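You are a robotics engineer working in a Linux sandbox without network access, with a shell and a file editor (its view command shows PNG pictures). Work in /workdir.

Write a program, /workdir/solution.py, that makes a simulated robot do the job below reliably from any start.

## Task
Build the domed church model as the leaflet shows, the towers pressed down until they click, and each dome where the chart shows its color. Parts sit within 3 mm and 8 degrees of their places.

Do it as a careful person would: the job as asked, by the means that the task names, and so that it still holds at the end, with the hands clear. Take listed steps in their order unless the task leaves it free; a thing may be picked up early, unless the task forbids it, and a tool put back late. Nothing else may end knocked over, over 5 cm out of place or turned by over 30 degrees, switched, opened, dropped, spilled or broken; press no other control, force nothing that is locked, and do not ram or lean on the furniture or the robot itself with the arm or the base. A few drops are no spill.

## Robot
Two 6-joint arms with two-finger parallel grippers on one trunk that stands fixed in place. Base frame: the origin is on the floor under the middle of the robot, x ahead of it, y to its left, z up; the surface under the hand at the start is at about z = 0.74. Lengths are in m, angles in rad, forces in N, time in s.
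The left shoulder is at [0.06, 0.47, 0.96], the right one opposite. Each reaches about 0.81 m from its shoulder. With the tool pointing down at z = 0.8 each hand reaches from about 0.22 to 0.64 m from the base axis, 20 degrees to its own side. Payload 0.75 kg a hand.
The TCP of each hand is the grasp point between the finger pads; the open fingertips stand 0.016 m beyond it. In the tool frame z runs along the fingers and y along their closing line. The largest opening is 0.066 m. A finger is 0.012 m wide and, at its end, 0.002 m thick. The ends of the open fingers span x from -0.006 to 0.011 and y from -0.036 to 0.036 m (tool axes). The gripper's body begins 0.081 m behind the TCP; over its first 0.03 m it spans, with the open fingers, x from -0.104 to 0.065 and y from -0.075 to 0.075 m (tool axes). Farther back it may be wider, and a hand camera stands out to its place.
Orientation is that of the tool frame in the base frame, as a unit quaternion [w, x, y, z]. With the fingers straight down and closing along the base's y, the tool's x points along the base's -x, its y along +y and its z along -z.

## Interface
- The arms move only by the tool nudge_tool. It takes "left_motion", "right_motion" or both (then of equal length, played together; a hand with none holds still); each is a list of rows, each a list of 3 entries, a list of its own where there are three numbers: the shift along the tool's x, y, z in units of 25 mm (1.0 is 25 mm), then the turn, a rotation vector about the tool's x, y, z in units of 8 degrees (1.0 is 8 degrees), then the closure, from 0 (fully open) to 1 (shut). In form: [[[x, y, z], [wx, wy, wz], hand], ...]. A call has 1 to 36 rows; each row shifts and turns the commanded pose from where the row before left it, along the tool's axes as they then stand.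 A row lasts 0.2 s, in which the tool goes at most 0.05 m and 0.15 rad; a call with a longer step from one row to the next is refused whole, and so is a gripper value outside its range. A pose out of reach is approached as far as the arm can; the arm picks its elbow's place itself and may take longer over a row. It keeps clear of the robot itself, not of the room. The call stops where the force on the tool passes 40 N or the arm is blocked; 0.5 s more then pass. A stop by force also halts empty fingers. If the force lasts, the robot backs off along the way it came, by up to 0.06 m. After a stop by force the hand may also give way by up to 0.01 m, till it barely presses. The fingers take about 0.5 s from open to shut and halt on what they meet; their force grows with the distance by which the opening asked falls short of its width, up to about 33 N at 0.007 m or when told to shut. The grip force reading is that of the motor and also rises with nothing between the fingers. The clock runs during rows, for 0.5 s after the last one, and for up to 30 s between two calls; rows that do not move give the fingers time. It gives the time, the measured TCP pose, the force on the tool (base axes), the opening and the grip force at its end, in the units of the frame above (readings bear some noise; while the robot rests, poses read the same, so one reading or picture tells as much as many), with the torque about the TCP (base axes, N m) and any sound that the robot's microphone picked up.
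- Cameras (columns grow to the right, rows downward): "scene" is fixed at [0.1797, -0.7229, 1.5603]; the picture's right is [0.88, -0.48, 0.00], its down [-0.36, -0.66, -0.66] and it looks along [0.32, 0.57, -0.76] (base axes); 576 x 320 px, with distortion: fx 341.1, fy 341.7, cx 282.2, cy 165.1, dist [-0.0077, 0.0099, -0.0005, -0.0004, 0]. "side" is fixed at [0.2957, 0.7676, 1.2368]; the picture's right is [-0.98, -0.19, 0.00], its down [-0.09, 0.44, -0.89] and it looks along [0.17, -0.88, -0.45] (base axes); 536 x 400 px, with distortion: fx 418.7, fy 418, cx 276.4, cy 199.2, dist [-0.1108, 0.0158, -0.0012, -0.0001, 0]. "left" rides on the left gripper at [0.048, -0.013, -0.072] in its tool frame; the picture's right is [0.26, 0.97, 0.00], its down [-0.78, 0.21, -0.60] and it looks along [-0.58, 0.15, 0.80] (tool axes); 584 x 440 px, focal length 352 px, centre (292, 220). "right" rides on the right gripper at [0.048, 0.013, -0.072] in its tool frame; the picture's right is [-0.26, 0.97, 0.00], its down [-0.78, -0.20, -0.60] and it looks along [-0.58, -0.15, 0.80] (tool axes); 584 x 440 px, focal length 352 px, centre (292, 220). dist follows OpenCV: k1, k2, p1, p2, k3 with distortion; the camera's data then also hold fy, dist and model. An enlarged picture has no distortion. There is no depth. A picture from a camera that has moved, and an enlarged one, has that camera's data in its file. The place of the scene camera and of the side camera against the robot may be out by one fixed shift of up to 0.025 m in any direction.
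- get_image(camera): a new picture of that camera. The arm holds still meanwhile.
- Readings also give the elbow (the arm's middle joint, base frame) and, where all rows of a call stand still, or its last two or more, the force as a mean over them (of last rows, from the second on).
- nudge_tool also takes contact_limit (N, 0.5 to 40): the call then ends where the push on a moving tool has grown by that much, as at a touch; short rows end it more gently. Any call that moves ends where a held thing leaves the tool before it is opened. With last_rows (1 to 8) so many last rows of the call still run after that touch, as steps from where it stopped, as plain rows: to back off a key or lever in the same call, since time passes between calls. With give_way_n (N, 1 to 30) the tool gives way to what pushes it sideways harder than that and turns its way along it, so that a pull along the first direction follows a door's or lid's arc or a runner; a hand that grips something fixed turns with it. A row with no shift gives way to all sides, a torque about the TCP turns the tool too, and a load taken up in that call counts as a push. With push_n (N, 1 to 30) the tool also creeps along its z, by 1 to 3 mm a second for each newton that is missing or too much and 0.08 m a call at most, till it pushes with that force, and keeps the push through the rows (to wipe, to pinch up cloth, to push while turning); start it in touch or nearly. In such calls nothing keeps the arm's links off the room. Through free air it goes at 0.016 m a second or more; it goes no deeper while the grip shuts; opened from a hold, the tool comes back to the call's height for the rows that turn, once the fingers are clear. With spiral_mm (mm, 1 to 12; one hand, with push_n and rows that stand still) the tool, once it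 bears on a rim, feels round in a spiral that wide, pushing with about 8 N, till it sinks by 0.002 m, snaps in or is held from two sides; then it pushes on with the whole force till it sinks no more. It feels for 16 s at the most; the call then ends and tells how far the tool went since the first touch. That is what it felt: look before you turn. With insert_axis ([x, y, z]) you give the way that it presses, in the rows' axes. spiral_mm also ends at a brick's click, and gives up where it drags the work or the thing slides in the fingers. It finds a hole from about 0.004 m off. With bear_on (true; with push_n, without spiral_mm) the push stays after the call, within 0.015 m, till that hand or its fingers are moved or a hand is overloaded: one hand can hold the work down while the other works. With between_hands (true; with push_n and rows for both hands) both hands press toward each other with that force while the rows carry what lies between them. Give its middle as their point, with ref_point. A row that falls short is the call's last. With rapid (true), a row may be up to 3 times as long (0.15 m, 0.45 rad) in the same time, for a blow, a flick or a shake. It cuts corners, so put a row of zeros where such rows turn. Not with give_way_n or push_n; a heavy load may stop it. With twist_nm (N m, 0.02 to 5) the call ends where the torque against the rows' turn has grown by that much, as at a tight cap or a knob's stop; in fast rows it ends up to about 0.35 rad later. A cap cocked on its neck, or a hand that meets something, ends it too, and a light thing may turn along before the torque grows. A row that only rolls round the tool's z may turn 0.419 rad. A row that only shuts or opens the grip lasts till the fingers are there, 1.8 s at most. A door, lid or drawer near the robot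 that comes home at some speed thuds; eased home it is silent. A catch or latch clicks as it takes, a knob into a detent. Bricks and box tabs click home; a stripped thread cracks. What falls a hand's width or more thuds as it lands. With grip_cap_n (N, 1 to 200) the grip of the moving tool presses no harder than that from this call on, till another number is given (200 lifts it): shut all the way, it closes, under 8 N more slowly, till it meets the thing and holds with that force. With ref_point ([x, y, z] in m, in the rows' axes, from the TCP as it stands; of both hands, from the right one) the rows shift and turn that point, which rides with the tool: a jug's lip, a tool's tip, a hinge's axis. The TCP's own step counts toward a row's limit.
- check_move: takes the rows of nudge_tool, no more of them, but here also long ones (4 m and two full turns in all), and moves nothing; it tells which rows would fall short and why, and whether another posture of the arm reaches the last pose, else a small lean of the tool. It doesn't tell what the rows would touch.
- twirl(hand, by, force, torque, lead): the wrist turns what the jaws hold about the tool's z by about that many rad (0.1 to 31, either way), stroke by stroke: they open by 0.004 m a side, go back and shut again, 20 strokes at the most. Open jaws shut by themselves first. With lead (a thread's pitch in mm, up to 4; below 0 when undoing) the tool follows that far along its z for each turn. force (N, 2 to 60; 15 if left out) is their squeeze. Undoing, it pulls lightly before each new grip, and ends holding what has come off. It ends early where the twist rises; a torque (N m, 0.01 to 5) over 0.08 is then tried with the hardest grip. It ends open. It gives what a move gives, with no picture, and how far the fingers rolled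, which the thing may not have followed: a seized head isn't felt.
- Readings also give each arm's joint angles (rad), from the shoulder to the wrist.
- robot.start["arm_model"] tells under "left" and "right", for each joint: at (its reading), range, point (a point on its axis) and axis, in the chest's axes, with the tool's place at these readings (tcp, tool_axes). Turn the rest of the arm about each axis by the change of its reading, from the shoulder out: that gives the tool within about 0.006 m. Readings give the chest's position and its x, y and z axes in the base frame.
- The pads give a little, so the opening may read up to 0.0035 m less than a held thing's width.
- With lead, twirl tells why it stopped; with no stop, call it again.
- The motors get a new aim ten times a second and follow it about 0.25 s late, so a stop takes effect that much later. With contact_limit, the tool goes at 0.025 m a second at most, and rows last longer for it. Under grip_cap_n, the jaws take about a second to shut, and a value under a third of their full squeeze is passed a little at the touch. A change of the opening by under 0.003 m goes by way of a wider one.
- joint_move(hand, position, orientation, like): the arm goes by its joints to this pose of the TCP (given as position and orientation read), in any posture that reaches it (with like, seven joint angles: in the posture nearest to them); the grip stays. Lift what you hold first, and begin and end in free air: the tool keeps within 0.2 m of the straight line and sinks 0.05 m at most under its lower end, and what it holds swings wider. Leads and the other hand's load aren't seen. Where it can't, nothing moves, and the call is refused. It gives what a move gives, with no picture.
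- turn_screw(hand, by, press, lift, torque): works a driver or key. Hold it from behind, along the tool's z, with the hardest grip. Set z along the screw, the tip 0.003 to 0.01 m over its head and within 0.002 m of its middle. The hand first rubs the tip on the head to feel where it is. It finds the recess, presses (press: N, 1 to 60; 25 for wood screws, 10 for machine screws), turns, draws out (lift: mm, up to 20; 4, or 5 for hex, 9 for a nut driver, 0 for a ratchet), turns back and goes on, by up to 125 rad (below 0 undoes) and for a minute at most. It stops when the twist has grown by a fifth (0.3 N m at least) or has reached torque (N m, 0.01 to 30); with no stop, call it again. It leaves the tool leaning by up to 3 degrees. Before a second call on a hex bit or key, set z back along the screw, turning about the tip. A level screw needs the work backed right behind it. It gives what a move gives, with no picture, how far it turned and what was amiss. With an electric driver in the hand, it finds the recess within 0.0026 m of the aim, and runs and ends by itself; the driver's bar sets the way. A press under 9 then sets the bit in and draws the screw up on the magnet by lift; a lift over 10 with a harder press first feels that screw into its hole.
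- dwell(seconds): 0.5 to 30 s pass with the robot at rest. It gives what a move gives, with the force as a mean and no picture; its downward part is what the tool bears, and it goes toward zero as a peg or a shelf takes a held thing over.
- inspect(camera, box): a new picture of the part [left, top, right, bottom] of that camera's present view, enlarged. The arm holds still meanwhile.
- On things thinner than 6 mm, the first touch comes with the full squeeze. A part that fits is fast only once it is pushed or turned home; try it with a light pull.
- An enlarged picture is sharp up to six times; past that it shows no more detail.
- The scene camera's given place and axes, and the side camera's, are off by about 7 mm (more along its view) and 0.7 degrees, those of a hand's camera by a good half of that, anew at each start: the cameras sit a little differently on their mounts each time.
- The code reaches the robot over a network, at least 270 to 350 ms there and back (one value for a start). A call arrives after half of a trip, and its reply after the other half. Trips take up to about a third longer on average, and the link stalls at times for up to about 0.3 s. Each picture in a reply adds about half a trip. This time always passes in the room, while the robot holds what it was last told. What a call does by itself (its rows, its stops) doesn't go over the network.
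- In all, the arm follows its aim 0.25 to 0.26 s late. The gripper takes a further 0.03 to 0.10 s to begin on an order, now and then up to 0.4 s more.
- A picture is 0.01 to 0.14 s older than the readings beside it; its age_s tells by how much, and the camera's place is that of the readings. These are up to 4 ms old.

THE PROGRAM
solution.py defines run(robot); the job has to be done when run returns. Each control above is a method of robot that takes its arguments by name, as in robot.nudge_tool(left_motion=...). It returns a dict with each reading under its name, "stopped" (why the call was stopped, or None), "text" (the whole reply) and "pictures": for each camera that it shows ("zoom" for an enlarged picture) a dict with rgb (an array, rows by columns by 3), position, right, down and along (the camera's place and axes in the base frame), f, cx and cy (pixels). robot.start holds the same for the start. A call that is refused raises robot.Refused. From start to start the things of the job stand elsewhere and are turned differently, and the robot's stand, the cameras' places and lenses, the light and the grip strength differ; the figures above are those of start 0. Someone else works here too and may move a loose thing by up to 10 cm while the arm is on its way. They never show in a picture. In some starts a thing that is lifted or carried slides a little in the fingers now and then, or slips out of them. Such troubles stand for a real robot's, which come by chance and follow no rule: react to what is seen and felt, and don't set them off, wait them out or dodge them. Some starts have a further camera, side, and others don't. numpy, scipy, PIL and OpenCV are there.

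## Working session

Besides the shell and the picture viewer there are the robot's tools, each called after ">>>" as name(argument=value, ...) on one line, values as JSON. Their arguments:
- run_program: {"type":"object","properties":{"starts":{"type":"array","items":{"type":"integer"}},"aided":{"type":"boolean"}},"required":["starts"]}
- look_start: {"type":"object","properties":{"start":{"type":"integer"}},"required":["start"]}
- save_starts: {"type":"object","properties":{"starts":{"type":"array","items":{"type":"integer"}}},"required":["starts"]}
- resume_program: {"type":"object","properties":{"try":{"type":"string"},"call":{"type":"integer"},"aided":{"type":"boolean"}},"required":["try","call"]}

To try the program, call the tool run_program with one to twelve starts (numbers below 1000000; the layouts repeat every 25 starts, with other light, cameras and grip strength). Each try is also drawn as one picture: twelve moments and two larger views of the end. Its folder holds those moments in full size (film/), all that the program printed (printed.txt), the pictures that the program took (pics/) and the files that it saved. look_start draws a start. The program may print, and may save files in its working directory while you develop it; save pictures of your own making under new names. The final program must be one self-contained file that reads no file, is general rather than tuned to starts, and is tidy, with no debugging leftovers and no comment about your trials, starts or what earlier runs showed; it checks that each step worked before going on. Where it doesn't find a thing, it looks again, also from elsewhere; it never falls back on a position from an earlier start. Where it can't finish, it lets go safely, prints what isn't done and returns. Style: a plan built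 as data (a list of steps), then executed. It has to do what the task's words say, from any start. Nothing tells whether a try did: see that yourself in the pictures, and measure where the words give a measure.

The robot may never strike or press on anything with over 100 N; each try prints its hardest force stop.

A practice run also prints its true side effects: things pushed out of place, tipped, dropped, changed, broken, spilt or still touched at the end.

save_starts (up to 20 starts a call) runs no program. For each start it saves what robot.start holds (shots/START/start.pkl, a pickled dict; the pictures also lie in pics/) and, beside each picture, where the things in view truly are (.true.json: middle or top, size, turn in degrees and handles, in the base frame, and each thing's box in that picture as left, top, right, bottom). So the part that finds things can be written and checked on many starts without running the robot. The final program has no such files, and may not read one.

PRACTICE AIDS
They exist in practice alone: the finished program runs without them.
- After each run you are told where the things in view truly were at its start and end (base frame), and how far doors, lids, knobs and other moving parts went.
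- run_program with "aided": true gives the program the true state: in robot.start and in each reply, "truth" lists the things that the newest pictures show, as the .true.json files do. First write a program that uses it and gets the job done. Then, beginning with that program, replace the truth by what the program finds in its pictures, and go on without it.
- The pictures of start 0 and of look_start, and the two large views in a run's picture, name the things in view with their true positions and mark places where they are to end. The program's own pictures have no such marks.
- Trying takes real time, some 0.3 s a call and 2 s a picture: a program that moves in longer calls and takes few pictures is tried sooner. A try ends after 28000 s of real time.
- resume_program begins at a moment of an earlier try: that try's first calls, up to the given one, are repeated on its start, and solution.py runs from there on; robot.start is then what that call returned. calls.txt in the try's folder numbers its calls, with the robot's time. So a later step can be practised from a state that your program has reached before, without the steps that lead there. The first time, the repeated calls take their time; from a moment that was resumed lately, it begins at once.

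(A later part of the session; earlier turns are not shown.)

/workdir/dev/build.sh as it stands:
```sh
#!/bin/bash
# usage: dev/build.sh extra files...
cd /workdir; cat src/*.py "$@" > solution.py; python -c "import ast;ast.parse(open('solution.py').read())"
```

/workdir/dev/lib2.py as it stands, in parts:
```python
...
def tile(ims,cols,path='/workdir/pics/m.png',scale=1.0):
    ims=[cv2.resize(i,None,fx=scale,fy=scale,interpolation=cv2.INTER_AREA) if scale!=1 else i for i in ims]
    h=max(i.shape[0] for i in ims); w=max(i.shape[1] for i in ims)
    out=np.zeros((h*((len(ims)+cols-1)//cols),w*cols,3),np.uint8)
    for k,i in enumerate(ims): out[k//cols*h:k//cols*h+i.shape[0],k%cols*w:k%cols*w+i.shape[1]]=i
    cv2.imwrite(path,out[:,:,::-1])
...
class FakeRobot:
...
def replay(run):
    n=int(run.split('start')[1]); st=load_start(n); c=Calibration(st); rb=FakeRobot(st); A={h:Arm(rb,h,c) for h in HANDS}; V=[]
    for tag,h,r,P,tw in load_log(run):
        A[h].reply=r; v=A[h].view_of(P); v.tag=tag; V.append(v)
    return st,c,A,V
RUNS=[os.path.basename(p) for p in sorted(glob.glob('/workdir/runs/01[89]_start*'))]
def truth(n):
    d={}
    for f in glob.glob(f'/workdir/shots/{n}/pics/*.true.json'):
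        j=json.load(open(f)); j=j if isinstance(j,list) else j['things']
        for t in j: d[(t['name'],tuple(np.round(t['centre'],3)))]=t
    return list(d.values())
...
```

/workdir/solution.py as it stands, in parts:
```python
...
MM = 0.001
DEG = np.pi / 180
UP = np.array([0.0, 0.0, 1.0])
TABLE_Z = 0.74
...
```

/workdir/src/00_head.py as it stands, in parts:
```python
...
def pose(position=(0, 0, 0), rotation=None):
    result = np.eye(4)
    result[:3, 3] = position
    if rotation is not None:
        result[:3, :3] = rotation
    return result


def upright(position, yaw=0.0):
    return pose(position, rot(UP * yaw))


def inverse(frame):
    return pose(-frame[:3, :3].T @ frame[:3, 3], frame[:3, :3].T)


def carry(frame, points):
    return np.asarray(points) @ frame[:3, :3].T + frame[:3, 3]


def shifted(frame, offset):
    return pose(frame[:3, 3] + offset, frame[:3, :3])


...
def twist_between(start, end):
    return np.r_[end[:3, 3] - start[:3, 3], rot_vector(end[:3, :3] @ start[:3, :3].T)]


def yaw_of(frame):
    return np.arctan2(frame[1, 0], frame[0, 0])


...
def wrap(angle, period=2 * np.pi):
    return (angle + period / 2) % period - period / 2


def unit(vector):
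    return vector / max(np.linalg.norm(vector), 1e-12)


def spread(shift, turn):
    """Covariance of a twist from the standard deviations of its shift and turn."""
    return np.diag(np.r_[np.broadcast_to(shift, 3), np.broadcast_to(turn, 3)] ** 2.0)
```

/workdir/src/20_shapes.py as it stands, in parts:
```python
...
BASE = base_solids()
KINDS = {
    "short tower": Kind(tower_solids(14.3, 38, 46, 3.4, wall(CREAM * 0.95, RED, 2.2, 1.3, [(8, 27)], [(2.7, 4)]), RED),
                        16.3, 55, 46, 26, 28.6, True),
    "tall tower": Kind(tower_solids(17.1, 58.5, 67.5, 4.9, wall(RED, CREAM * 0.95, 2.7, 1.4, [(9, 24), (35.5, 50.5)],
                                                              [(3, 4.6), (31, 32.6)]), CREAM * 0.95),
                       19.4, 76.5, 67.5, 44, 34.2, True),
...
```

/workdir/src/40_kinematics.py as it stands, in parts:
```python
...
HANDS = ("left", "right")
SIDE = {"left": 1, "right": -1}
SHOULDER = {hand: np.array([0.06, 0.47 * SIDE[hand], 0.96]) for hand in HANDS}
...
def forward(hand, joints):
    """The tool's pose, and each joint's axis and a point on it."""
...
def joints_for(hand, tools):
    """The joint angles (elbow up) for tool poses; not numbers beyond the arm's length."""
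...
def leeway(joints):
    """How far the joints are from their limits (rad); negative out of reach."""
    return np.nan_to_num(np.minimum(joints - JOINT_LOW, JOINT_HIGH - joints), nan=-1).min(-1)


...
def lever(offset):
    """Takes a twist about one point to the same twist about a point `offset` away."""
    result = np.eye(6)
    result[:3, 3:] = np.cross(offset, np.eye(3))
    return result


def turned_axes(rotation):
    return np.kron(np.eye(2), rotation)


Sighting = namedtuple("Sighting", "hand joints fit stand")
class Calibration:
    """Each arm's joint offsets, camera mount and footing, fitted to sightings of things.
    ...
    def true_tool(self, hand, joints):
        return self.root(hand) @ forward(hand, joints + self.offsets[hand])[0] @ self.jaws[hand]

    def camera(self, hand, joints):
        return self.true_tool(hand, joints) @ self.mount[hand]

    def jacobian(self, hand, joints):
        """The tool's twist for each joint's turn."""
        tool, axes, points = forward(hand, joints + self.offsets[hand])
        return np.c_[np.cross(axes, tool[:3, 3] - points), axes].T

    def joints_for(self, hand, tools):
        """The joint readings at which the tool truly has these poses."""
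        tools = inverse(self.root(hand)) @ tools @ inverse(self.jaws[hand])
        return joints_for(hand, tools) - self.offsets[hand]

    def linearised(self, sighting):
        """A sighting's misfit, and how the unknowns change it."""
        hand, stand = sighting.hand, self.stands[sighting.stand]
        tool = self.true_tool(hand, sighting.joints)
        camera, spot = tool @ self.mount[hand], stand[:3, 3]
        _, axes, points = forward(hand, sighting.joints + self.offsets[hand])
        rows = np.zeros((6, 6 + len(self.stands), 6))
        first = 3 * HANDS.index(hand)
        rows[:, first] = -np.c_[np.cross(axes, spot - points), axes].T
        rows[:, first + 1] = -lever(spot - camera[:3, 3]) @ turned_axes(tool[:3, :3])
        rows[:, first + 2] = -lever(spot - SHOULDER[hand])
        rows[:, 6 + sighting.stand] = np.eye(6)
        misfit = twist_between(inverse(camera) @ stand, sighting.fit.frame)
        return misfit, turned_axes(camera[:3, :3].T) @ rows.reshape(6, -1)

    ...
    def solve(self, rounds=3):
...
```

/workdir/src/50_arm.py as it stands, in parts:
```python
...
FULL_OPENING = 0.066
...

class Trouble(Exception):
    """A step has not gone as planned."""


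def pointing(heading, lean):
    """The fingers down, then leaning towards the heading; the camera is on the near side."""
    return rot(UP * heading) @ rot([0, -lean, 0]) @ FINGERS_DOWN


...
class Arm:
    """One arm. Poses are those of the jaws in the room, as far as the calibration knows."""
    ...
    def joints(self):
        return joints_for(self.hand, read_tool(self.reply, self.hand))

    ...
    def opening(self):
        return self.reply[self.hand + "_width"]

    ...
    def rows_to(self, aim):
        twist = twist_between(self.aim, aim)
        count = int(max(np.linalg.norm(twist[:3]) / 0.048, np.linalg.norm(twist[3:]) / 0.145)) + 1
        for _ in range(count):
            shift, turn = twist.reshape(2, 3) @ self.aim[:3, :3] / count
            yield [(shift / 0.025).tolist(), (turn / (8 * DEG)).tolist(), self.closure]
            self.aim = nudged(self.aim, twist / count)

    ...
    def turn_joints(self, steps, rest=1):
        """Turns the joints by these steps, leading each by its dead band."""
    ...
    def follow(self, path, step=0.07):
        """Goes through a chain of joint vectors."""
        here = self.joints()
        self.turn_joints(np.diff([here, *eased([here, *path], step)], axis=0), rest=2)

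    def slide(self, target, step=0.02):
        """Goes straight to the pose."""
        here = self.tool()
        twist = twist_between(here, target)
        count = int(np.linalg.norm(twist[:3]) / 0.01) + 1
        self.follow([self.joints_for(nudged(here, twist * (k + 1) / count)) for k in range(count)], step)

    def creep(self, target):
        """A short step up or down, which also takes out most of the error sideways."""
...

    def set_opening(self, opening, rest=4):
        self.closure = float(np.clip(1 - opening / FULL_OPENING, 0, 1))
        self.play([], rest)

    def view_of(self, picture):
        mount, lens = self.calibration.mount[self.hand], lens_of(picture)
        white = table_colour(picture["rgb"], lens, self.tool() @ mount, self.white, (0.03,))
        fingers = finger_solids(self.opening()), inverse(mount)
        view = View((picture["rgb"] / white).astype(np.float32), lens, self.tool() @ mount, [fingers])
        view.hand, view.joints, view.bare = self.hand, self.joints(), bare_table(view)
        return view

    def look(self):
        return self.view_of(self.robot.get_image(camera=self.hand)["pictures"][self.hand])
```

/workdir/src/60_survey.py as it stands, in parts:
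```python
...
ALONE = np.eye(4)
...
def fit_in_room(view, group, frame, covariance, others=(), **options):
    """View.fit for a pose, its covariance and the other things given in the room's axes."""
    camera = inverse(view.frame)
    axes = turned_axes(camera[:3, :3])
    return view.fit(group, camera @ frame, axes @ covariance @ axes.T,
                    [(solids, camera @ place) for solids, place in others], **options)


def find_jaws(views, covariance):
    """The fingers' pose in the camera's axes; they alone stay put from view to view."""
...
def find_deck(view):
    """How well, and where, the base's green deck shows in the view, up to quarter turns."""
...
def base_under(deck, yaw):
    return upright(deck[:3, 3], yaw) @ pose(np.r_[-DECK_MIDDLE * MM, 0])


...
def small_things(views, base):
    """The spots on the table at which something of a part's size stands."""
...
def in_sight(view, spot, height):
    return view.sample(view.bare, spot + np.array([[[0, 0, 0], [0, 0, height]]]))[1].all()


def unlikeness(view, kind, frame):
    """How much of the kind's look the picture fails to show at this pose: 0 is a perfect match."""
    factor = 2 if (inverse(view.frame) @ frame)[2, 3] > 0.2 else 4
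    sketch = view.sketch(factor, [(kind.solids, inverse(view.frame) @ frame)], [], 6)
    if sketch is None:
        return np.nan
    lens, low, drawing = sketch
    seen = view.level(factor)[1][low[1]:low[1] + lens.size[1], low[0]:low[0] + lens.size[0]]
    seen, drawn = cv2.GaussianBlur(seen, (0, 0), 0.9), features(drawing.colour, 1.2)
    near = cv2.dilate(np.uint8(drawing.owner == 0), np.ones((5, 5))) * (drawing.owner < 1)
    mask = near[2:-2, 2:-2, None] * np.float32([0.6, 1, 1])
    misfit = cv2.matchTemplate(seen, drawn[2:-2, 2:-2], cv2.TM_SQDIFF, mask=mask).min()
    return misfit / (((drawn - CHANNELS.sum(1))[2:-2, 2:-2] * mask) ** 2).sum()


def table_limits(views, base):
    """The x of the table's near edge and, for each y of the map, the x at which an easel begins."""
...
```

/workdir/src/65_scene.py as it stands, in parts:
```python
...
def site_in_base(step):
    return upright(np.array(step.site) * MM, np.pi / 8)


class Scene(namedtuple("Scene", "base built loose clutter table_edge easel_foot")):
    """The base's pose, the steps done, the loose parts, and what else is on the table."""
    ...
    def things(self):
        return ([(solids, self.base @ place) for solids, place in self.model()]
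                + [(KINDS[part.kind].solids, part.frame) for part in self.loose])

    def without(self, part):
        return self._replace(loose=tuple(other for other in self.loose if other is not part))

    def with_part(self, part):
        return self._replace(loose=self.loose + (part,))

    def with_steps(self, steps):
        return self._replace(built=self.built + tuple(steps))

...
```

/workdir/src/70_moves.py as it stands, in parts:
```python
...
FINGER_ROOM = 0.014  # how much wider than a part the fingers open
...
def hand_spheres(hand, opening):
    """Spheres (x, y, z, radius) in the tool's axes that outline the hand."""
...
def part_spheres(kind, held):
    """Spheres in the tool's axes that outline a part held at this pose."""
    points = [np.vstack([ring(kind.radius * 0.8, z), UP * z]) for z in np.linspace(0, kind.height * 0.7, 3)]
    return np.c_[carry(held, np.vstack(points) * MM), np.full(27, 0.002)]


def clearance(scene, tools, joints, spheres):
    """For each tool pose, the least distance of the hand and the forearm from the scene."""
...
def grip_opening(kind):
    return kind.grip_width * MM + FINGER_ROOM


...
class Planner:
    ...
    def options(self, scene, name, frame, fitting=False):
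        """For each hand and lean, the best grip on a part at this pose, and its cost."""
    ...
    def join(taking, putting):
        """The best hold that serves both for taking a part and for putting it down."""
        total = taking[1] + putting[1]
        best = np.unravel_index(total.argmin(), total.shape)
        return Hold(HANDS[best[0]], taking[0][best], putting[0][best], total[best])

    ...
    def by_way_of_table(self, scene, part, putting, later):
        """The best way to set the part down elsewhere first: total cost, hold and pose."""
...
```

```bash
cd /workdir; python - <<'E'
s=open('src/50_arm.py').read()
s=s.replace('''(rad)


class Trouble''','''(rad)
STIFFNESS = np.array([70.0, 480.0, 240.0, 90.0, 90.0, 90.0])  # N m / rad


class Trouble''')
s=s.replace('''    def set_opening(self''','''    def trail(self):
        """How far the joints' aims lie from their readings."""
        return joints_for(self.hand, self.aim) - self.joints(), self.lead

    def press(self, force):
        """Bears down on what the hand touches with so many newtons more."""
        self.turn_joints([-force * self.calibration.jacobian(self.hand, self.joints())[2] / STIFFNESS / 3] * 3, 2)

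    def relax(self, trail):
        """Takes the load off again: the aims trail as they did in free air."""
        aim, (gap, self.lead) = joints_for(self.hand, self.aim), trail
        path = np.linspace(aim, self.joints() + gap, 4)[1:]
        self.play([row for joints in path for row in self.rows_to(forward(self.hand, joints)[0])], 1)

    def set_opening(self''')
open('src/50_arm.py','w').write(s)
E
cat >> src/60_survey.py <<'E'


def find_base(views):
    """Fits of the base, as (view, fit) pairs, in the views that show its deck."""
    decks = sorted(((*find_deck(view), view) for view in views), key=lambda deck: -deck[0])
    decks = [(deck, view) for match, deck, view in decks if match > 0.55]
    turns = []
    for quarter in range(4):
        fits = []
        for deck, view in decks:
            yaw = yaw_of(decks[0][0]) + quarter * np.pi / 2
            guess = base_under(deck, yaw + wrap(yaw_of(deck) - yaw, np.pi / 2))
            fits.append((view, fit_in_room(view, [(BASE, ALONE)], guess, spread(15 * MM, 3 * DEG),
                                           levels=(4, 4, 2, 1))))
        turns.append(fits)
    best = max(turns, key=lambda fits: sum(fit.score for _, fit in fits))
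    return [(view, fit) for view, fit in best if fit.score > 0.35]


def on_table(frame):
    return upright(np.r_[frame[:2, 3], TABLE_Z], yaw_of(frame))


def fit_standing(view, kind, frame, others=(), doubt=5 * MM):
    """Fits a part that stands near this pose, turned any way."""
    levels = (4, 2, 1) if (inverse(view.frame) @ frame)[2, 3] < 0.22 else (2, 2, 1)
    covariance = spread([doubt, doubt, 2 * MM], [0.6 * DEG, 0.6 * DEG, 10 * DEG])
    return max((fit_in_room(view, [(kind.solids, ALONE)], frame @ upright(np.zeros(3), turn * DEG),
                            covariance, others, levels=levels)
                for turn in ((0, 15, -15) if kind.sided else (0,))), key=lambda fit: fit.score)


def nearest_views(views, spot, count=5):
    views = [view for view in views if in_sight(view, spot, 0.06)]
    return sorted(views, key=lambda view: np.linalg.norm(view.frame[:3, 3] - spot))[:count]


def find_parts(views, spots, names):
    """Gives each of the named parts the spot that looks most like it; also the spots left over."""
    costs = np.ones((len(names), len(spots) + len(names)))
    costs[:, len(spots):] = 0.5
    for column, spot in enumerate(spots):
        near = nearest_views(views, spot)
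        looks = {name: np.median([unlikeness(view, KINDS[name], pose(spot)) for view in near] or 1)
                 for name in set(names)}
        costs[:, column] = [looks[name] for name in names]
    columns = linear_sum_assignment(np.log(costs))[1]
    return ([(name, spots[column]) for name, column in zip(names, columns) if column < len(spots)],
            [spot for column, spot in enumerate(spots) if column not in columns])


def measure_part(views, name, spot):
    """A standing part's pose, and its (view, fit) pairs."""
    fits = [(view, fit_standing(view, KINDS[name], pose(spot))) for view in nearest_views(views, spot)]
    fits = [(view, fit) for view, fit in fits if fit.score > 0.25]
    if not fits:
        return pose(spot), []
    frames = [on_table(view.frame @ fit.frame) for view, fit in fits]
    yaw = np.angle(sum(fit.score ** 2 * np.exp(8j * yaw_of(frame)) for (_, fit), frame in zip(fits, frames))) / 8
    return upright(np.median([frame[:3, 3] for frame in frames], 0), yaw), fits
E
sed -i 's/        return np.nan$/        return 1.0/' src/60_survey.py
cat >> src/70_moves.py <<'E'

    def next_move(self, scene, todo):
        """The part to move next, the hold, and the step or the pose on the table that it goes to."""
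        putting = {step: self.options(scene, step.kind, scene.site(step), True) for step in todo}

        def urgency(step):
            crowded = scene.with_steps(other for other in todo if other is not step)
            last = self.options(crowded, step.kind, scene.site(step), True)[1].min()
            return min(last, 50) - 0.9 * min(putting[step][1].min(), 50)

        step = max(todo, key=urgency)
        alike = [other for other in todo if other.kind == step.kind]
        parts = [part for part in scene.loose if part.kind == step.kind]
        if len(parts) < len(alike):
            raise Trouble(f"no {step.kind} is in sight")
        taking = [self.options(scene.without(part), *part) for part in parts]
        costs = [[min(self.join(take, putting[other]).cost, take[1].min() + putting[other][1].min() + DETOUR, 50)
                  for take in taking] for other in alike]
        chosen = linear_sum_assignment(costs)[1][alike.index(step)]
        part, hold = parts[chosen], self.join(taking[chosen], putting[step])
        if hold.cost > taking[chosen][1].min() + putting[step][1].min() + DETOUR:
            cost, first_hold, frame = self.by_way_of_table(scene, part, putting[step], scene)
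            if cost + DETOUR < hold.cost:
                return part, first_hold, frame
        if hold.cost == np.inf:
            raise Trouble(f"no grip gets the {step.kind} to its place")
        return part, hold, step

    def within_reach(self, hand, tool, inward=0.0):
        """The pose, drawn towards the shoulder by at least `inward`, and as far as the arm needs."""
        direction = unit((SHOULDER[hand] - tool[:3, 3]) * (1, 1, 0))
        tools = np.tile(tool, (120, 1, 1))
        tools[:, :3, 3] += np.outer(inward + 0.002 * np.arange(120), direction)
        return tools[np.argmax(leeway(self.calibration.joints_for(hand, tools)) >= 0)]

    def ascent(self, hand, tool, height, inward):
        """Joint vectors that lift the tool to this height and then draw it in."""
        rise = max(height - tool[2, 3], 0)
        lifted = [shifted(tool, UP * z) for z in np.linspace(0, rise, int(rise / 0.015) + 2)]
        tools = [self.within_reach(hand, frame) for frame in lifted]
        tools += [self.within_reach(hand, lifted[-1], pull) for pull in np.arange(inward, 0, -0.03)[::-1]]
        return self.calibration.joints_for(hand, np.array(tools))

    def route(self, scene, hand, start, goal, spheres):
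        """The lowest clear way between two tool poses: up, across and down, as joint vectors."""
        def gaps(joints):
            tools = np.array([self.calibration.true_tool(hand, angles) for angles in joints])
            return clearance(scene, tools, joints, spheres)

        best = -np.inf, None
        lowest = min(start[2, 3], goal[2, 3])
        for height, inward in itertools.product(np.arange(lowest, max(lowest, 1.13) + 0.01, 0.025), (0, 0.06, 0.12)):
            up, down = (self.ascent(hand, tool, height, inward) for tool in (start, goal))
            if leeway(np.vstack([up, down])).min() < -0.001:
                continue
            across = np.linspace(up[-1], down[-1], int(np.abs(up[-1] - down[-1]).max() / 0.04) + 2)
            margin = min(gaps(across).min() - 0.024,
                         *(gap.min() - min(gap[0] - 0.003, 0.015) for gap in (gaps(up), gaps(down))))
            if margin > best[0]:
                best = margin, (up[1:], across[-1:], down[-2::-1])
            if margin >= 0:
                break
        if best[0] < -0.012:
            raise Trouble("there is no clear way for the hand")
        return best[1]
E
sed -i 's/^FINGER_ROOM = 0.014 .*/&\nDETOUR = 1.0  # what it costs to set a part down and take it anew/' src/70_moves.py
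cat > src/80_build.py <<'E'


# ---------------------------------------------------------------------------
# Doing the work
# ---------------------------------------------------------------------------

# Where the left hand looks from: x, y, heading and lean (degrees); the right hand mirrors it
LOOKOUTS = [(0.30, 0.05, 0, -10), (0.30, 0.28, 0, -15), (0.40, 0.18, 70, 0), (0.48, 0.24, 0, -5),
            (0.42, 0.40, -60, 0), (0.55, 0.42, -110, 0), (0.52, 0.50, 0, -12), (0.30, 0.52, 0, -15)]


def lookout(hand, x, y, heading, lean):
    return pose([x, y * SIDE[hand], 1.05], pointing(heading * DEG * SIDE[hand], lean * DEG))


def aligned(frame, target, sided):
    """The target's pose, turned about its axis to be as near to the frame as the part's shape allows."""
    turn = target[:3, :3].T @ frame[:3, :3]
    spin = np.arctan2(turn[1, 0] - turn[0, 1], turn[0, 0] + turn[1, 1])
    return target @ upright(np.zeros(3), spin - wrap(spin, np.pi / 4) if sided else spin)


class Builder:
    def __init__(self, robot):
        self.calibration = Calibration(robot.start)
        self.arms = {hand: Arm(robot, hand, self.calibration) for hand in HANDS}
        self.planner = Planner(self.calibration)
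        self.scene = None
        self.busy = "right"  # the hand that is not parked
        self.load = None  # the part in that hand, with its pose in the tool's axes

    @property
    def arm(self):
        return self.arms[self.busy]

    # --- getting about ---

    def go(self, tool):
        arm = self.arm
        if self.scene is None:
            return arm.follow([arm.joints_for(tool)])
        spheres = hand_spheres(arm.hand, arm.opening())
        if self.load:
            spheres = np.vstack([spheres, part_spheres(KINDS[self.load.kind], self.load.frame)])
        for leg in self.planner.route(self.scene, arm.hand, arm.tool(), tool, spheres):
            if np.abs(leg - arm.joints()).max() > 0.01:
                arm.follow(leg)

    def use(self, hand):
        if hand != self.busy:
            self.go(lookout(self.busy, *LOOKOUTS[-1]))
            self.busy = hand

    def above(self, tool, height):
        return self.planner.within_reach(self.busy, shifted(tool, UP * height))

    def rise(self, height):
        tool = self.arm.tool()
        self.arm.follow(self.planner.ascent(self.busy, tool, tool[2, 3] + height, 0)[1:], 0.025)

    # --- taking stock ---

    def look_around(self):
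        views = []
        for hand in HANDS:
            self.use(hand)
            self.arm.set_opening(FULL_OPENING)
            for place in LOOKOUTS[::SIDE[hand]]:
                self.go(lookout(hand, *place))
                views.append(self.arm.look())
        return views

    def reframe(self, views):
        self.calibration.solve(6)
        for view in views:
            view.frame = self.calibration.camera(view.hand, view.joints)

    def calibrate(self, views):
        """Fits the arms' hidden errors to what they saw of their fingers, the base and the parts."""
        calibration = self.calibration
        own = {hand: [view for view in views if view.hand == hand] for hand in HANDS}
        for hand in HANDS:
            fingers = find_jaws(own[hand], spread(6 * MM, 0.6 * DEG)).frame
            calibration.mount[hand] = inverse(fingers)
            calibration.mount_prior[hand] = inverse(fingers), spread(1.5 * MM, 0.35 * DEG)
            for view in own[hand]:
                view.foreground, view.hidden = [(view.foreground[0][0], fingers)], None
                view.frame = calibration.camera(hand, view.joints)
        fits = find_base(views)
        if {view.hand for view, _ in fits} != set(HANDS):
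            raise Trouble("the base is not in sight")
        calibration.add(on_table(fits[0][0].frame @ fits[0][1].frame), fits)
        self.reframe(views)
        base = calibration.stands[0]
        for name, spot in find_parts(views, small_things(views, base), [step.kind for step in STEPS])[0]:
            calibration.add(*measure_part(views, name, spot))
        self.reframe(views)
        for hand in HANDS:
            for view in own[hand]:
                view.foreground = [(view.foreground[0][0], inverse(calibration.mount[hand]))]
            fingers = find_jaws(own[hand], spread(3 * MM, 0.1 * DEG)).frame
            calibration.jaws[hand] = calibration.mount[hand] @ fingers
            calibration.mount[hand] = inverse(fingers)
        return on_table(calibration.stands[0])

    def take_stock(self):
        views = self.look_around()
        if self.scene is None:
            base, built = self.calibrate(views), ()
            limits = table_limits(views, base)
        else:
            base, built, limits = self.scene.base, self.scene.built, self.scene[-2:]
        names = [step.kind for step in STEPS if step not in built]
        found, others = find_parts(views, small_things(views, base), names)
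        loose = tuple(Part(name, measure_part(views, name, spot)[0]) for name, spot in found)
        self.scene = Scene(base, built, loose, [spot for spot in others if spot[0] > 0.3], *limits)

    # --- measuring at close range ---

    def see_part(self, part, doubt):
        """The part as it stands before the open hand."""
        view, kind = self.arm.look(), KINDS[part.kind]
        fit = fit_standing(view, kind, part.frame, self.scene.things(), doubt)
        frame = view.frame @ fit.frame
        if fit.score < 0.22 or unlikeness(view, kind, frame) > 0.7:
            raise Trouble(f"the {part.kind} is not where it was")
        return Part(part.kind, aligned(part.frame, frame, kind.sided))

    def see_load(self, view):
        """Measures how the part lies in the fingers."""
        kind, held = KINDS[self.load.kind], self.load.frame
        play = 0.8 * DEG if kind.sided else 2.5 * DEG
        pivot = lever(-held[:3, 2] * kind.grip_height * MM)
        covariance = pivot @ spread([2.5 * MM, 0.6 * MM, 2.5 * MM], [play, 4 * DEG, play]) @ pivot.T
        mount = self.calibration.mount[self.busy]
        axes = turned_axes(mount[:3, :3].T)
        fit = view.fit([(kind.solids, ALONE)], inverse(mount) @ held, axes @ covariance @ axes.T,
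                       [(solids, inverse(view.frame) @ frame) for solids, frame in self.scene.things()],
                       levels=(8, 4, 2, 1))
        if fit.score < 0.18:
            raise Trouble(f"the {self.load.kind} is not seen in the fingers")
        self.load = Part(self.load.kind, mount @ fit.frame)

    def see_site(self, view, step, site, doubt):
        """Measures where the step's site is, from the whole model round it."""
        others = [(KINDS[part.kind].solids, part.frame) for part in self.scene.loose]
        if self.load:
            others.append((KINDS[self.load.kind].solids, self.arm.tool() @ self.load.frame))
        model = [(solids, inverse(site_in_base(step)) @ place) for solids, place in self.scene.model()]
        fit = fit_in_room(view, model, site, spread(doubt, [0.4 * DEG, 0.4 * DEG, doubt / 0.2]), others,
                          levels=(4, 2, 1) if doubt > 2 * MM else (2, 1))
        if fit.score < 0.2:
            raise Trouble("the base is not where it was")
        site = view.frame @ fit.frame
        self.scene = self.scene._replace(base=on_table(on_table(site) @ inverse(site_in_base(step))))
        return site

    # --- handling ---

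    def check_grip(self):
        if abs(self.arm.opening() + 0.0015 - KINDS[self.load.kind].grip_width * MM) > 0.005:
            raise Trouble(f"the {self.load.kind} is not in the fingers")

    def pick(self, part, hold):
        self.use(hold.hand)
        arm, kind, scene = self.arm, KINDS[part.kind], self.scene
        arm.set_opening(grip_opening(kind), rest=1)
        self.go(self.above(part.frame @ hold.take, kind.height * MM - kind.grip_height * MM + 0.035))
        self.scene = scene.without(part)
        try:
            part = self.see_part(part, 5 * MM)
            arm.slide(self.above(part.frame @ hold.take, 0.025))
            arm.slide(self.above(part.frame @ hold.take, 0.01), 0.008)
            part = self.see_part(part, 2 * MM)
            arm.creep(shifted(part.frame @ hold.take, UP * 0.004))
            arm.creep(part.frame @ hold.take)
        except Trouble:
            self.scene = scene
            raise
        held = inverse(arm.tool()) @ part.frame
        arm.set_opening(kind.grip_width * MM + 0.003, rest=2)
        arm.set_opening(0, rest=5)
        self.load = Part(part.kind, shifted(held, [0, -carry(held, UP * kind.grip_height * MM)[1], 0]))
        self.check_grip()
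        self.rise(0.03)
        self.check_grip()

    def carrying(self, target, height=0.0):
        """The tool's pose that puts the load this high above the target."""
        frame = aligned(self.arm.tool() @ self.load.frame, target, KINDS[self.load.kind].sided)
        return frame @ pose(UP * height) @ inverse(self.load.frame)

    def offset_from(self, target):
        return (inverse(target) @ self.arm.tool() @ self.load.frame)[:3, 3]

    def let_go(self):
        self.arm.set_opening(self.arm.opening() + FINGER_ROOM + 0.001)
        self.load = None

    def set_down(self, hold, frame):
        arm, name = self.arm, self.load.kind
        self.go(self.above(frame @ hold.put, 0.04))
        self.check_grip()
        self.see_load(arm.look())
        arm.slide(self.carrying(frame, 0.012), 0.008)
        arm.creep(self.carrying(frame, 0.005))
        trail = arm.trail()
        arm.creep(self.carrying(frame, -0.003))
        arm.relax(trail)
        part = Part(name, on_table(arm.tool() @ self.load.frame))
        self.let_go()
        self.rise(KINDS[name].height * MM - KINDS[name].grip_height * MM + 0.025)
        self.scene = self.scene.with_part(self.see_part(part, 3 * MM))

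    def sight_on(self, step, site, doubt):
        self.check_grip()
        view = self.arm.look()
        self.see_load(view)
        return self.see_site(view, step, site, doubt)

    def thread(self, step, site):
        """Lowers the load half way onto its peg, with a new aim whenever it lands on top."""
        arm, peg = self.arm, step.peg * MM
        for _ in range(6):
            arm.creep(self.carrying(site, peg + 0.007))
            site = self.sight_on(step, site, 1.2 * MM)
            arm.creep(self.carrying(site, peg + 0.004))
            arm.creep(self.carrying(site, peg + 0.002))
            trail = arm.trail()
            arm.creep(self.carrying(site, peg - 0.0055))
            if self.offset_from(site)[2] < peg - 0.003:
                return site, trail
            arm.relax(trail)
            arm.slide(self.above(self.carrying(site), peg + 0.014), 0.008)
        raise Trouble(f"the {step.kind} does not go onto its peg")

    def mount(self, hold, step):
        arm, kind, site = self.arm, KINDS[step.kind], self.scene.site(step)
        self.go(self.above(site @ hold.put, step.peg * MM + 0.045))
        site = self.sight_on(step, site, 4 * MM)
        arm.slide(self.above(self.carrying(site), step.peg * MM + 0.016), 0.012)
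        arm.heard = ""
        site, trail = self.thread(step, site)
        arm.creep(self.carrying(site))
        for _ in range(6 if kind.sided else 1):
            if "snap" not in arm.heard:
                arm.press(4)
        arm.relax(trail)
        self.let_go()
        self.rise(kind.height * MM - kind.grip_height * MM + 0.02)
        self.scene = self.scene.with_steps([step])

    def build(self):
        self.take_stock()
        for stage in PLAN:
            while todo := [step for step in stage if step not in self.scene.built]:
                part, hold, goal = self.planner.next_move(self.scene, todo)
                self.pick(part, hold)
                if isinstance(goal, Step):
                    self.mount(hold, goal)
                else:
                    self.set_down(hold, goal)


def run(robot):
    try:
        Builder(robot).build()
    except Trouble as trouble:
        print("Not done:", trouble)
E
python - <<'E'
s=open('/workdir/src/40_kinematics.py').read()
s=s.replace('''    def linearised(self''','''    def add(self, stand, fits):
        """Takes in one thing's (view, fit) pairs."""
        for view, fit in fits:
            spin = wrap(yaw_of(stand) - yaw_of(view.frame @ fit.frame))
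            if len(self.stands):
                axis = fit.frame[:3, 2]
                fit = fit._replace(frame=fit.frame @ upright(np.zeros(3), spin),
                                   covariance=fit.covariance + np.outer(*[np.r_[0, 0, 0, axis]] * 2))
            self.sightings.append(Sighting(view.hand, view.joints, fit, len(self.stands)))
        self.stands.append(stand)

    def linearised(self''')
open('/workdir/src/40_kinematics.py','w').write(s)
E
cat > dev/trace.py <<'E'


# ---- tracing (development only)
import pickle,time,traceback
np.set_printoptions(precision=1,suppress=True,linewidth=220)
_L=[]; _S={'n':-1,'b':None,'fits':[]}
def _plain(sc): return sc and (sc.base,[STEPS.index(s) for s in sc.built],[tuple(p) for p in sc.loose],sc.clutter,sc.table_edge,sc.easel_foot)
def _say(*a): print('%4.0f'%max(x.reply['t'] for x in _S['b'].arms.values()),*a,flush=True)
def _tw(a,b):
    e=twist_between(a,b); return '(%.1f %.1f %.1f|%.1f %.1f %.1f)'%(*e[:3]/MM,*e[3:]/DEG)
def _wrap(cls,name,after=None,before=None):
    f=getattr(cls,name)
    def g(self,*a,**k):
        m=before(self,*a,**k) if before else None
        r=f(self,*a,**k)
        if after: after(self,m,r,*a,**k)
        return r
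    setattr(cls,name,g)
def _view(self,m,v,P):
    b=_S['b']; _S['n']+=1
    _L.append(dict(n=_S['n'],hand=self.hand,jpg=cv2.imencode('.png',P['rgb'])[1],lens=(P['f'],P['cx'],P['cy']),white=np.median(P['rgb'].reshape(-1,3)[::50]/np.maximum(v.colour.reshape(-1,3)[::50],1e-3),0),frame=v.frame,joints=v.joints,opening=self.opening(),
        mount=self.calibration.mount[self.hand],scene=_plain(b.scene),load=b.load and tuple(b.load),calls=[]))
_wrap(Arm,'view_of',_view)
_wrap(View,'fit',lambda s,m,r,*a,**k:_S['fits'].append(r))
_wrap(Builder,'__init__',before=lambda s,*a:_S.update(b=s))
def _sp(s,m,r,part,doubt):
    _say('  #%d part'%_S['n'],_tw(part.frame,r.frame),'s%.2f'%max(f.score for f in _S['fits'][-(3 if KINDS[part.kind].sided else 1):])); _L[-1]['calls'].append(('part',tuple(part),r.frame))
_wrap(Builder,'see_part',_sp)
def _sl(s,m,r,view):
    _say('  #%d load'%_S['n'],_tw(m.frame,s.load.frame),'s%.2f w%.1f'%(_S['fits'][-1].score,s.arm.opening()/MM)); _L[-1]['calls'].append(('load',tuple(m),s.load.frame))
_wrap(Builder,'see_load',_sl,lambda s,v:s.load)
def _ss(s,m,r,view,step,site,doubt):
    _say('  #%d site'%_S['n'],_tw(site,r),'s%.2f'%_S['fits'][-1].score); _L[-1]['calls'].append(('site',STEPS.index(step),site,doubt,r))
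_wrap(Builder,'see_site',_ss)
_F=lambda s:'F%s %s'%(np.round(s.reply[s.hand+'_ft_force']).astype(int),s.reply.get('heard') or '')
_wrap(Arm,'creep',lambda s,m,r,T:_say('    creep %.0f'%((T[2,3]-m[2,3])/MM),_tw(T,s.tool()),_F(s)),lambda s,T:s.tool())
_wrap(Arm,'slide',lambda s,m,r,T,*a:_say('    slide',_tw(T,s.tool()),_F(s)))
_wrap(Arm,'press',lambda s,m,r,f:_say('    press',f,_tw(m,s.tool()),_F(s)),lambda s,f:s.tool())
_wrap(Arm,'relax',lambda s,m,r,f:_say('    relax',_tw(m,s.tool()),_F(s)),lambda s,f:s.tool())
_wrap(Builder,'let_go',lambda s,m,r:_say('    open',_tw(m,s.arm.tool()),_F(s.arm)),lambda s:s.arm.tool())
_wrap(Builder,'go',lambda s,m,r,T:s.scene and _say('    go',_tw(T,s.arm.tool()),s.arm.reply.get('heard') or ''))
_wrap(Builder,'pick',None,lambda s,p,h:_say('PICK',p.kind,(p.frame[:2,3]/MM).round(),h.hand,'lean %.0f cost %.1f'%(-np.arctan2(h.take[0,2]*0+(inverse(h.take)[0,2]),-inverse(h.take)[2,2])/DEG,h.cost)))
_wrap(Builder,'mount',None,lambda s,h,st:_say('MOUNT',st.kind,(s.scene.site(st)[:3,3]/MM).round()))
_wrap(Builder,'set_down',None,lambda s,h,F:_say('SET DOWN',(F[:2,3]/MM).round()))
_wrap(Builder,'take_stock',lambda s,m,r:_say('STOCK base',(s.scene.base[:2,3]/MM).round(),'%.0f'%(yaw_of(s.scene.base)/DEG),len(s.scene.loose),'parts',len(s.scene.clutter),'clutter; jaws',*[_tw(ALONE,j) for j in s.calibration.jaws.values()]))
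_T=Trouble.__init__
def _ti(s,*a): _T(s,*a); _say('TROUBLE',*a,'#%d'%_S['n'],'last scores',[round(float(f.score),2) for f in _S['fits'][-3:]])
Trouble.__init__=_ti
_run=run
def run(robot):
    import sys; out=sys.stdout; sys.stdout=open('trace.txt','w'); t0=time.time()
    try: _run(robot)
    except Exception: traceback.print_exc(file=sys.stdout); raise
    finally:
        sys.stdout.close(); sys.stdout=out; b=_S['b']
        pickle.dump((_L,b.calibration.__dict__|{'sightings':[]}),open('log.pkl','wb'))
        T=open('trace.txt').read().split('\n')
        print('built',b.scene and len(b.scene.built),'pics',len(_L),'real %.0fs'%(time.time()-t0),*[l for l in T if 'TROUBLE' in l or 'Not done' in l][-4:],sep=' ')
E
dev/build.sh dev/trace.py && python - <<'E'
exec(open('/workdir/dev/lib2.py').read())
for run in RUNS[:3]:
    st,c,A,V=replay(run); V=[v for v in V if v.tag=='survey']; b=Builder(FakeRobot(st)); b.look_around=lambda:V; t=time.time(); b.take_stock(); c=b.calibration
    T=truth(int(run.split('start')[1])); 
    print(run,'%.0fs'%(time.time()-t),len(c.sightings),len(b.scene.loose),[(twist_between(ALONE,j)*np.r_[[1000]*3,[57]*3]).round(1) for j in c.jaws.values()])
    for p in b.scene.loose:
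        t=min(T,key=lambda t:np.linalg.norm(t['centre'][:2]-p.frame[:2,3])); d=p.frame[:2,3]-t['centre'][:2]
        if np.linalg.norm(d)<0.02: print('(%.1f %.1f%s)'%(*d*1000,' y%.0f'%wrap(yaw_of(p.frame)/DEG-t['yaw_deg'] if 'yaw_deg' in t else 0,45) if KINDS[p.kind].sided else ''),end=' ')
    print(list(t)); m=b.planner.next_move(b.scene,PLAN[0]); print(m[0].kind,m[1].hand,m[1].cost)
E
```

```text
018_start0 10s 96 20 [array([ 0.2,  0.3,  0.2,  0. ,  0. , -0. ]), array([ 0.6,  0.2, -1. ,  0. ,  0. , -0. ])]
(-4.5 0.5 y0) (-4.4 -2.4 y0) (0.7 -1.1 y0) (-0.5 -0.0 y0) (-5.4 -3.4) (-3.8 -0.3) (-2.0 0.1) (3.2 -4.2) (-4.9 -3.1) (-2.2 -4.8) (-0.4 0.8) (3.8 0.1) (-5.6 -1.2 y0) (0.7 -0.1) (-3.7 -4.3) ['name', 'centre', 'size', 'yaw', 'tilt', 'foot_top_z']
short tower right 0.9558549489607049
018_start1 12s 95 20 [array([-0. , -0.1, -0.9,  0.1,  0. , -0.1]), array([ 1. ,  0.1, -2.4, -0.1, -0. ,  0.1])]
(-2.7 0.2 y0) (-2.2 -1.4 y0) (-2.4 2.1 y0) (-1.5 0.7 y0) (-2.3 -1.4) (-2.7 0.9) (-2.0 -2.4) (-2.2 -0.8) (-2.9 -0.8) (-1.4 -1.0) (-2.6 -0.7) (-1.1 -0.1) (-0.2 -0.8 y0) (-3.3 0.3) (-1.8 -2.4) ['name', 'centre', 'size', 'yaw', 'tilt', 'foot_top_z']
short tower right 1.4140537913320472
019_start15 12s 102 20 [array([-0.2, -0.7,  0.7, -0. ,  0. ,  0.1]), array([ 0.4, -0.1,  0.7, -0.1, -0. ,  0. ])]
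(-1.5 -1.2 y0) (-2.0 -2.5 y0) (-2.6 -2.6 y0) (-2.1 -1.1 y0) (-2.7 -1.9) (-2.5 -1.1) (-0.6 -1.8) (-2.0 0.4) (-2.8 -2.6) (-2.6 -3.3) (-1.7 -1.3) (-3.5 -1.1) (-2.3 -2.2 y0) (-2.4 -1.1) (-2.3 -2.6) ['name', 'centre', 'size', 'yaw', 'tilt', 'foot_top_z']
short tower right 0.04822394120580961
```

```bash
cd /workdir; python - <<'E'
s=open('dev/trace.py').read()
s=s.replace("_wrap(Arm,'view_of',_view)\n","""_wrap(Arm,'view_of',_view)
def _look(self):
    r=self.robot.get_image(camera=self.hand); v=self.view_of(r['pictures'][self.hand]); _L[-1]['truth']=r.get('truth'); return v
Arm.look=_look
""")
open('dev/trace.py','w').write(s)
E
dev/build.sh dev/trace.py
```

```text
(no output)
```

>>> run_program(starts=[1,3], aided=true)

```text
start 1: the program ran to its end; ended at 116 s after 40 calls; force stops 0; side effects: none; picture: runs/020_start1/film.png
truly, at the start (base frame, m): church model base middle [0.515, -0.129, 0.763], turned -91.0 degrees; small dome middle [0.339, -0.395, 0.766], turned 101.0 degrees; small dome middle [0.511, 0.185, 0.766], turned -140.0 degrees; small dome middle [0.487, -0.318, 0.766], turned 173.0 degrees; small dome middle [0.36, 0.218, 0.766], turned 87.0 degrees; large dome middle [0.623, 0.166, 0.77], turned -137.0 degrees; large dome middle [0.545, -0.414, 0.77], turned 92.0 degrees; large dome middle [0.345, -0.016, 0.77], turned -3.0 degrees; large dome middle [0.594, -0.337, 0.77], turned 126.0 degrees; tent spire middle [0.675, -0.276, 0.773], turned 15.0 degrees; top dome middle [0.44, -0.455, 0.763], turned -141.0 degrees; model tree middle [0.345, 0.13, 0.762], turned -117.0 degrees; short tower middle [0.607, 0.098, 0.767], turned -53.0 degrees; short tower middle [0.535, -0.471, 0.767], turned 30.0 degrees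; short tower middle [0.394, 0.053, 0.767], turned 99.0 degrees; short tower middle [0.339, -0.119, 0.767], turned -78.0 degrees
truly, at the end (base frame, m): church model base middle [0.515, -0.129, 0.763], turned -91.0 degrees; small dome middle [0.339, -0.395, 0.766], turned 101.0 degrees; small dome middle [0.511, 0.185, 0.766], turned -140.0 degrees; small dome middle [0.487, -0.318, 0.766], turned 173.0 degrees; small dome middle [0.36, 0.218, 0.766], turned 87.0 degrees; large dome middle [0.623, 0.166, 0.77], turned -137.0 degrees; large dome middle [0.545, -0.414, 0.77], turned 92.0 degrees; large dome middle [0.345, -0.016, 0.77], turned -3.0 degrees; large dome middle [0.594, -0.337, 0.77], turned 126.0 degrees; tent spire middle [0.675, -0.276, 0.773], turned 15.0 degrees; top dome middle [0.44, -0.455, 0.763], turned -141.0 degrees; model tree middle [0.345, 0.13, 0.762], turned -117.0 degrees; short tower middle [0.607, 0.098, 0.767], turned -53.0 degrees; short tower middle [0.535, -0.471, 0.767], turned 30.0 degrees; short tower middle [0.457, 0.129, 0.767], turned 110.0 degrees; short tower middle [0.339, -0.119, 0.767], turned -78.0 degrees
built 0 pics 17 real 140s  116 TROUBLE the short tower is not where it was #16 last scores [0.0, 0.0, 0.0] Not done: the short tower is not where it was

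start 3: the program ran to its end; ended at 781 s after 350 calls; force stops 0; side effects: church tower is still touched; picture: runs/020_start3/film.png
truly, at the start (base frame, m): church model base middle [0.514, -0.242, 0.763], turned 84.0 degrees; small dome middle [0.354, -0.477, 0.766], turned -119.0 degrees; small dome middle [0.632, -0.044, 0.766], turned 156.0 degrees; small dome middle [0.373, -0.617, 0.766], turned -14.0 degrees; small dome middle [0.483, 0.048, 0.766], turned -179.0 degrees; large dome middle [0.315, -0.139, 0.77], turned -94.0 degrees; large dome middle [0.711, -0.488, 0.77], turned -74.0 degrees; large dome middle [0.312, -0.038, 0.77], turned -92.0 degrees; large dome middle [0.687, -0.315, 0.77], turned -24.0 degrees; tent spire middle [0.475, -0.558, 0.773], turned 159.0 degrees; top dome middle [0.693, -0.436, 0.763], turned 92.0 degrees; model tree middle [0.398, 0.138, 0.762], turned -98.0 degrees; short tower middle [0.557, 0.064, 0.767], turned -112.0 degrees; short tower middle [0.33, -0.301, 0.767], turned -64.0 degrees; short tower middle [0.543, 0.14, 0.767], turned 79.0 degrees; short tower middle [0.381, -0.562, 0.767], turned -25.0 degrees
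truly, at the end (base frame, m): church model base middle [0.515, -0.242, 0.763], turned 84.0 degrees; small dome middle [0.354, -0.477, 0.766], turned -119.0 degrees; small dome middle [0.632, -0.044, 0.766], turned 156.0 degrees; small dome middle [0.373, -0.617, 0.766], turned -14.0 degrees; small dome middle [0.483, 0.048, 0.766], turned -179.0 degrees; large dome middle [0.315, -0.139, 0.77], turned -94.0 degrees; large dome middle [0.711, -0.488, 0.77], turned -74.0 degrees; large dome middle [0.312, -0.038, 0.77], turned -92.0 degrees; large dome middle [0.687, -0.315, 0.77], turned -24.0 degrees; tent spire middle [0.475, -0.558, 0.773], turned 159.0 degrees; top dome middle [0.693, -0.436, 0.763], turned 92.0 degrees; model tree middle [0.398, 0.138, 0.762], turned -98.0 degrees; short tower middle [0.446, -0.147, 0.802], turned -141.0 degrees; short tower middle [0.57, -0.301, 0.802], turned -96.0 degrees; short tower middle [0.585, -0.162, 0.802], turned -6.0 degrees; short tower middle [0.431, -0.286, 0.802], turned -51.0 degrees
built 7 pics 62 real 958s  781 TROUBLE the tall tower does not go onto its peg #61 last scores [0.47, 0.36, 0.46] Not done: the tall tower does not go onto its peg
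```

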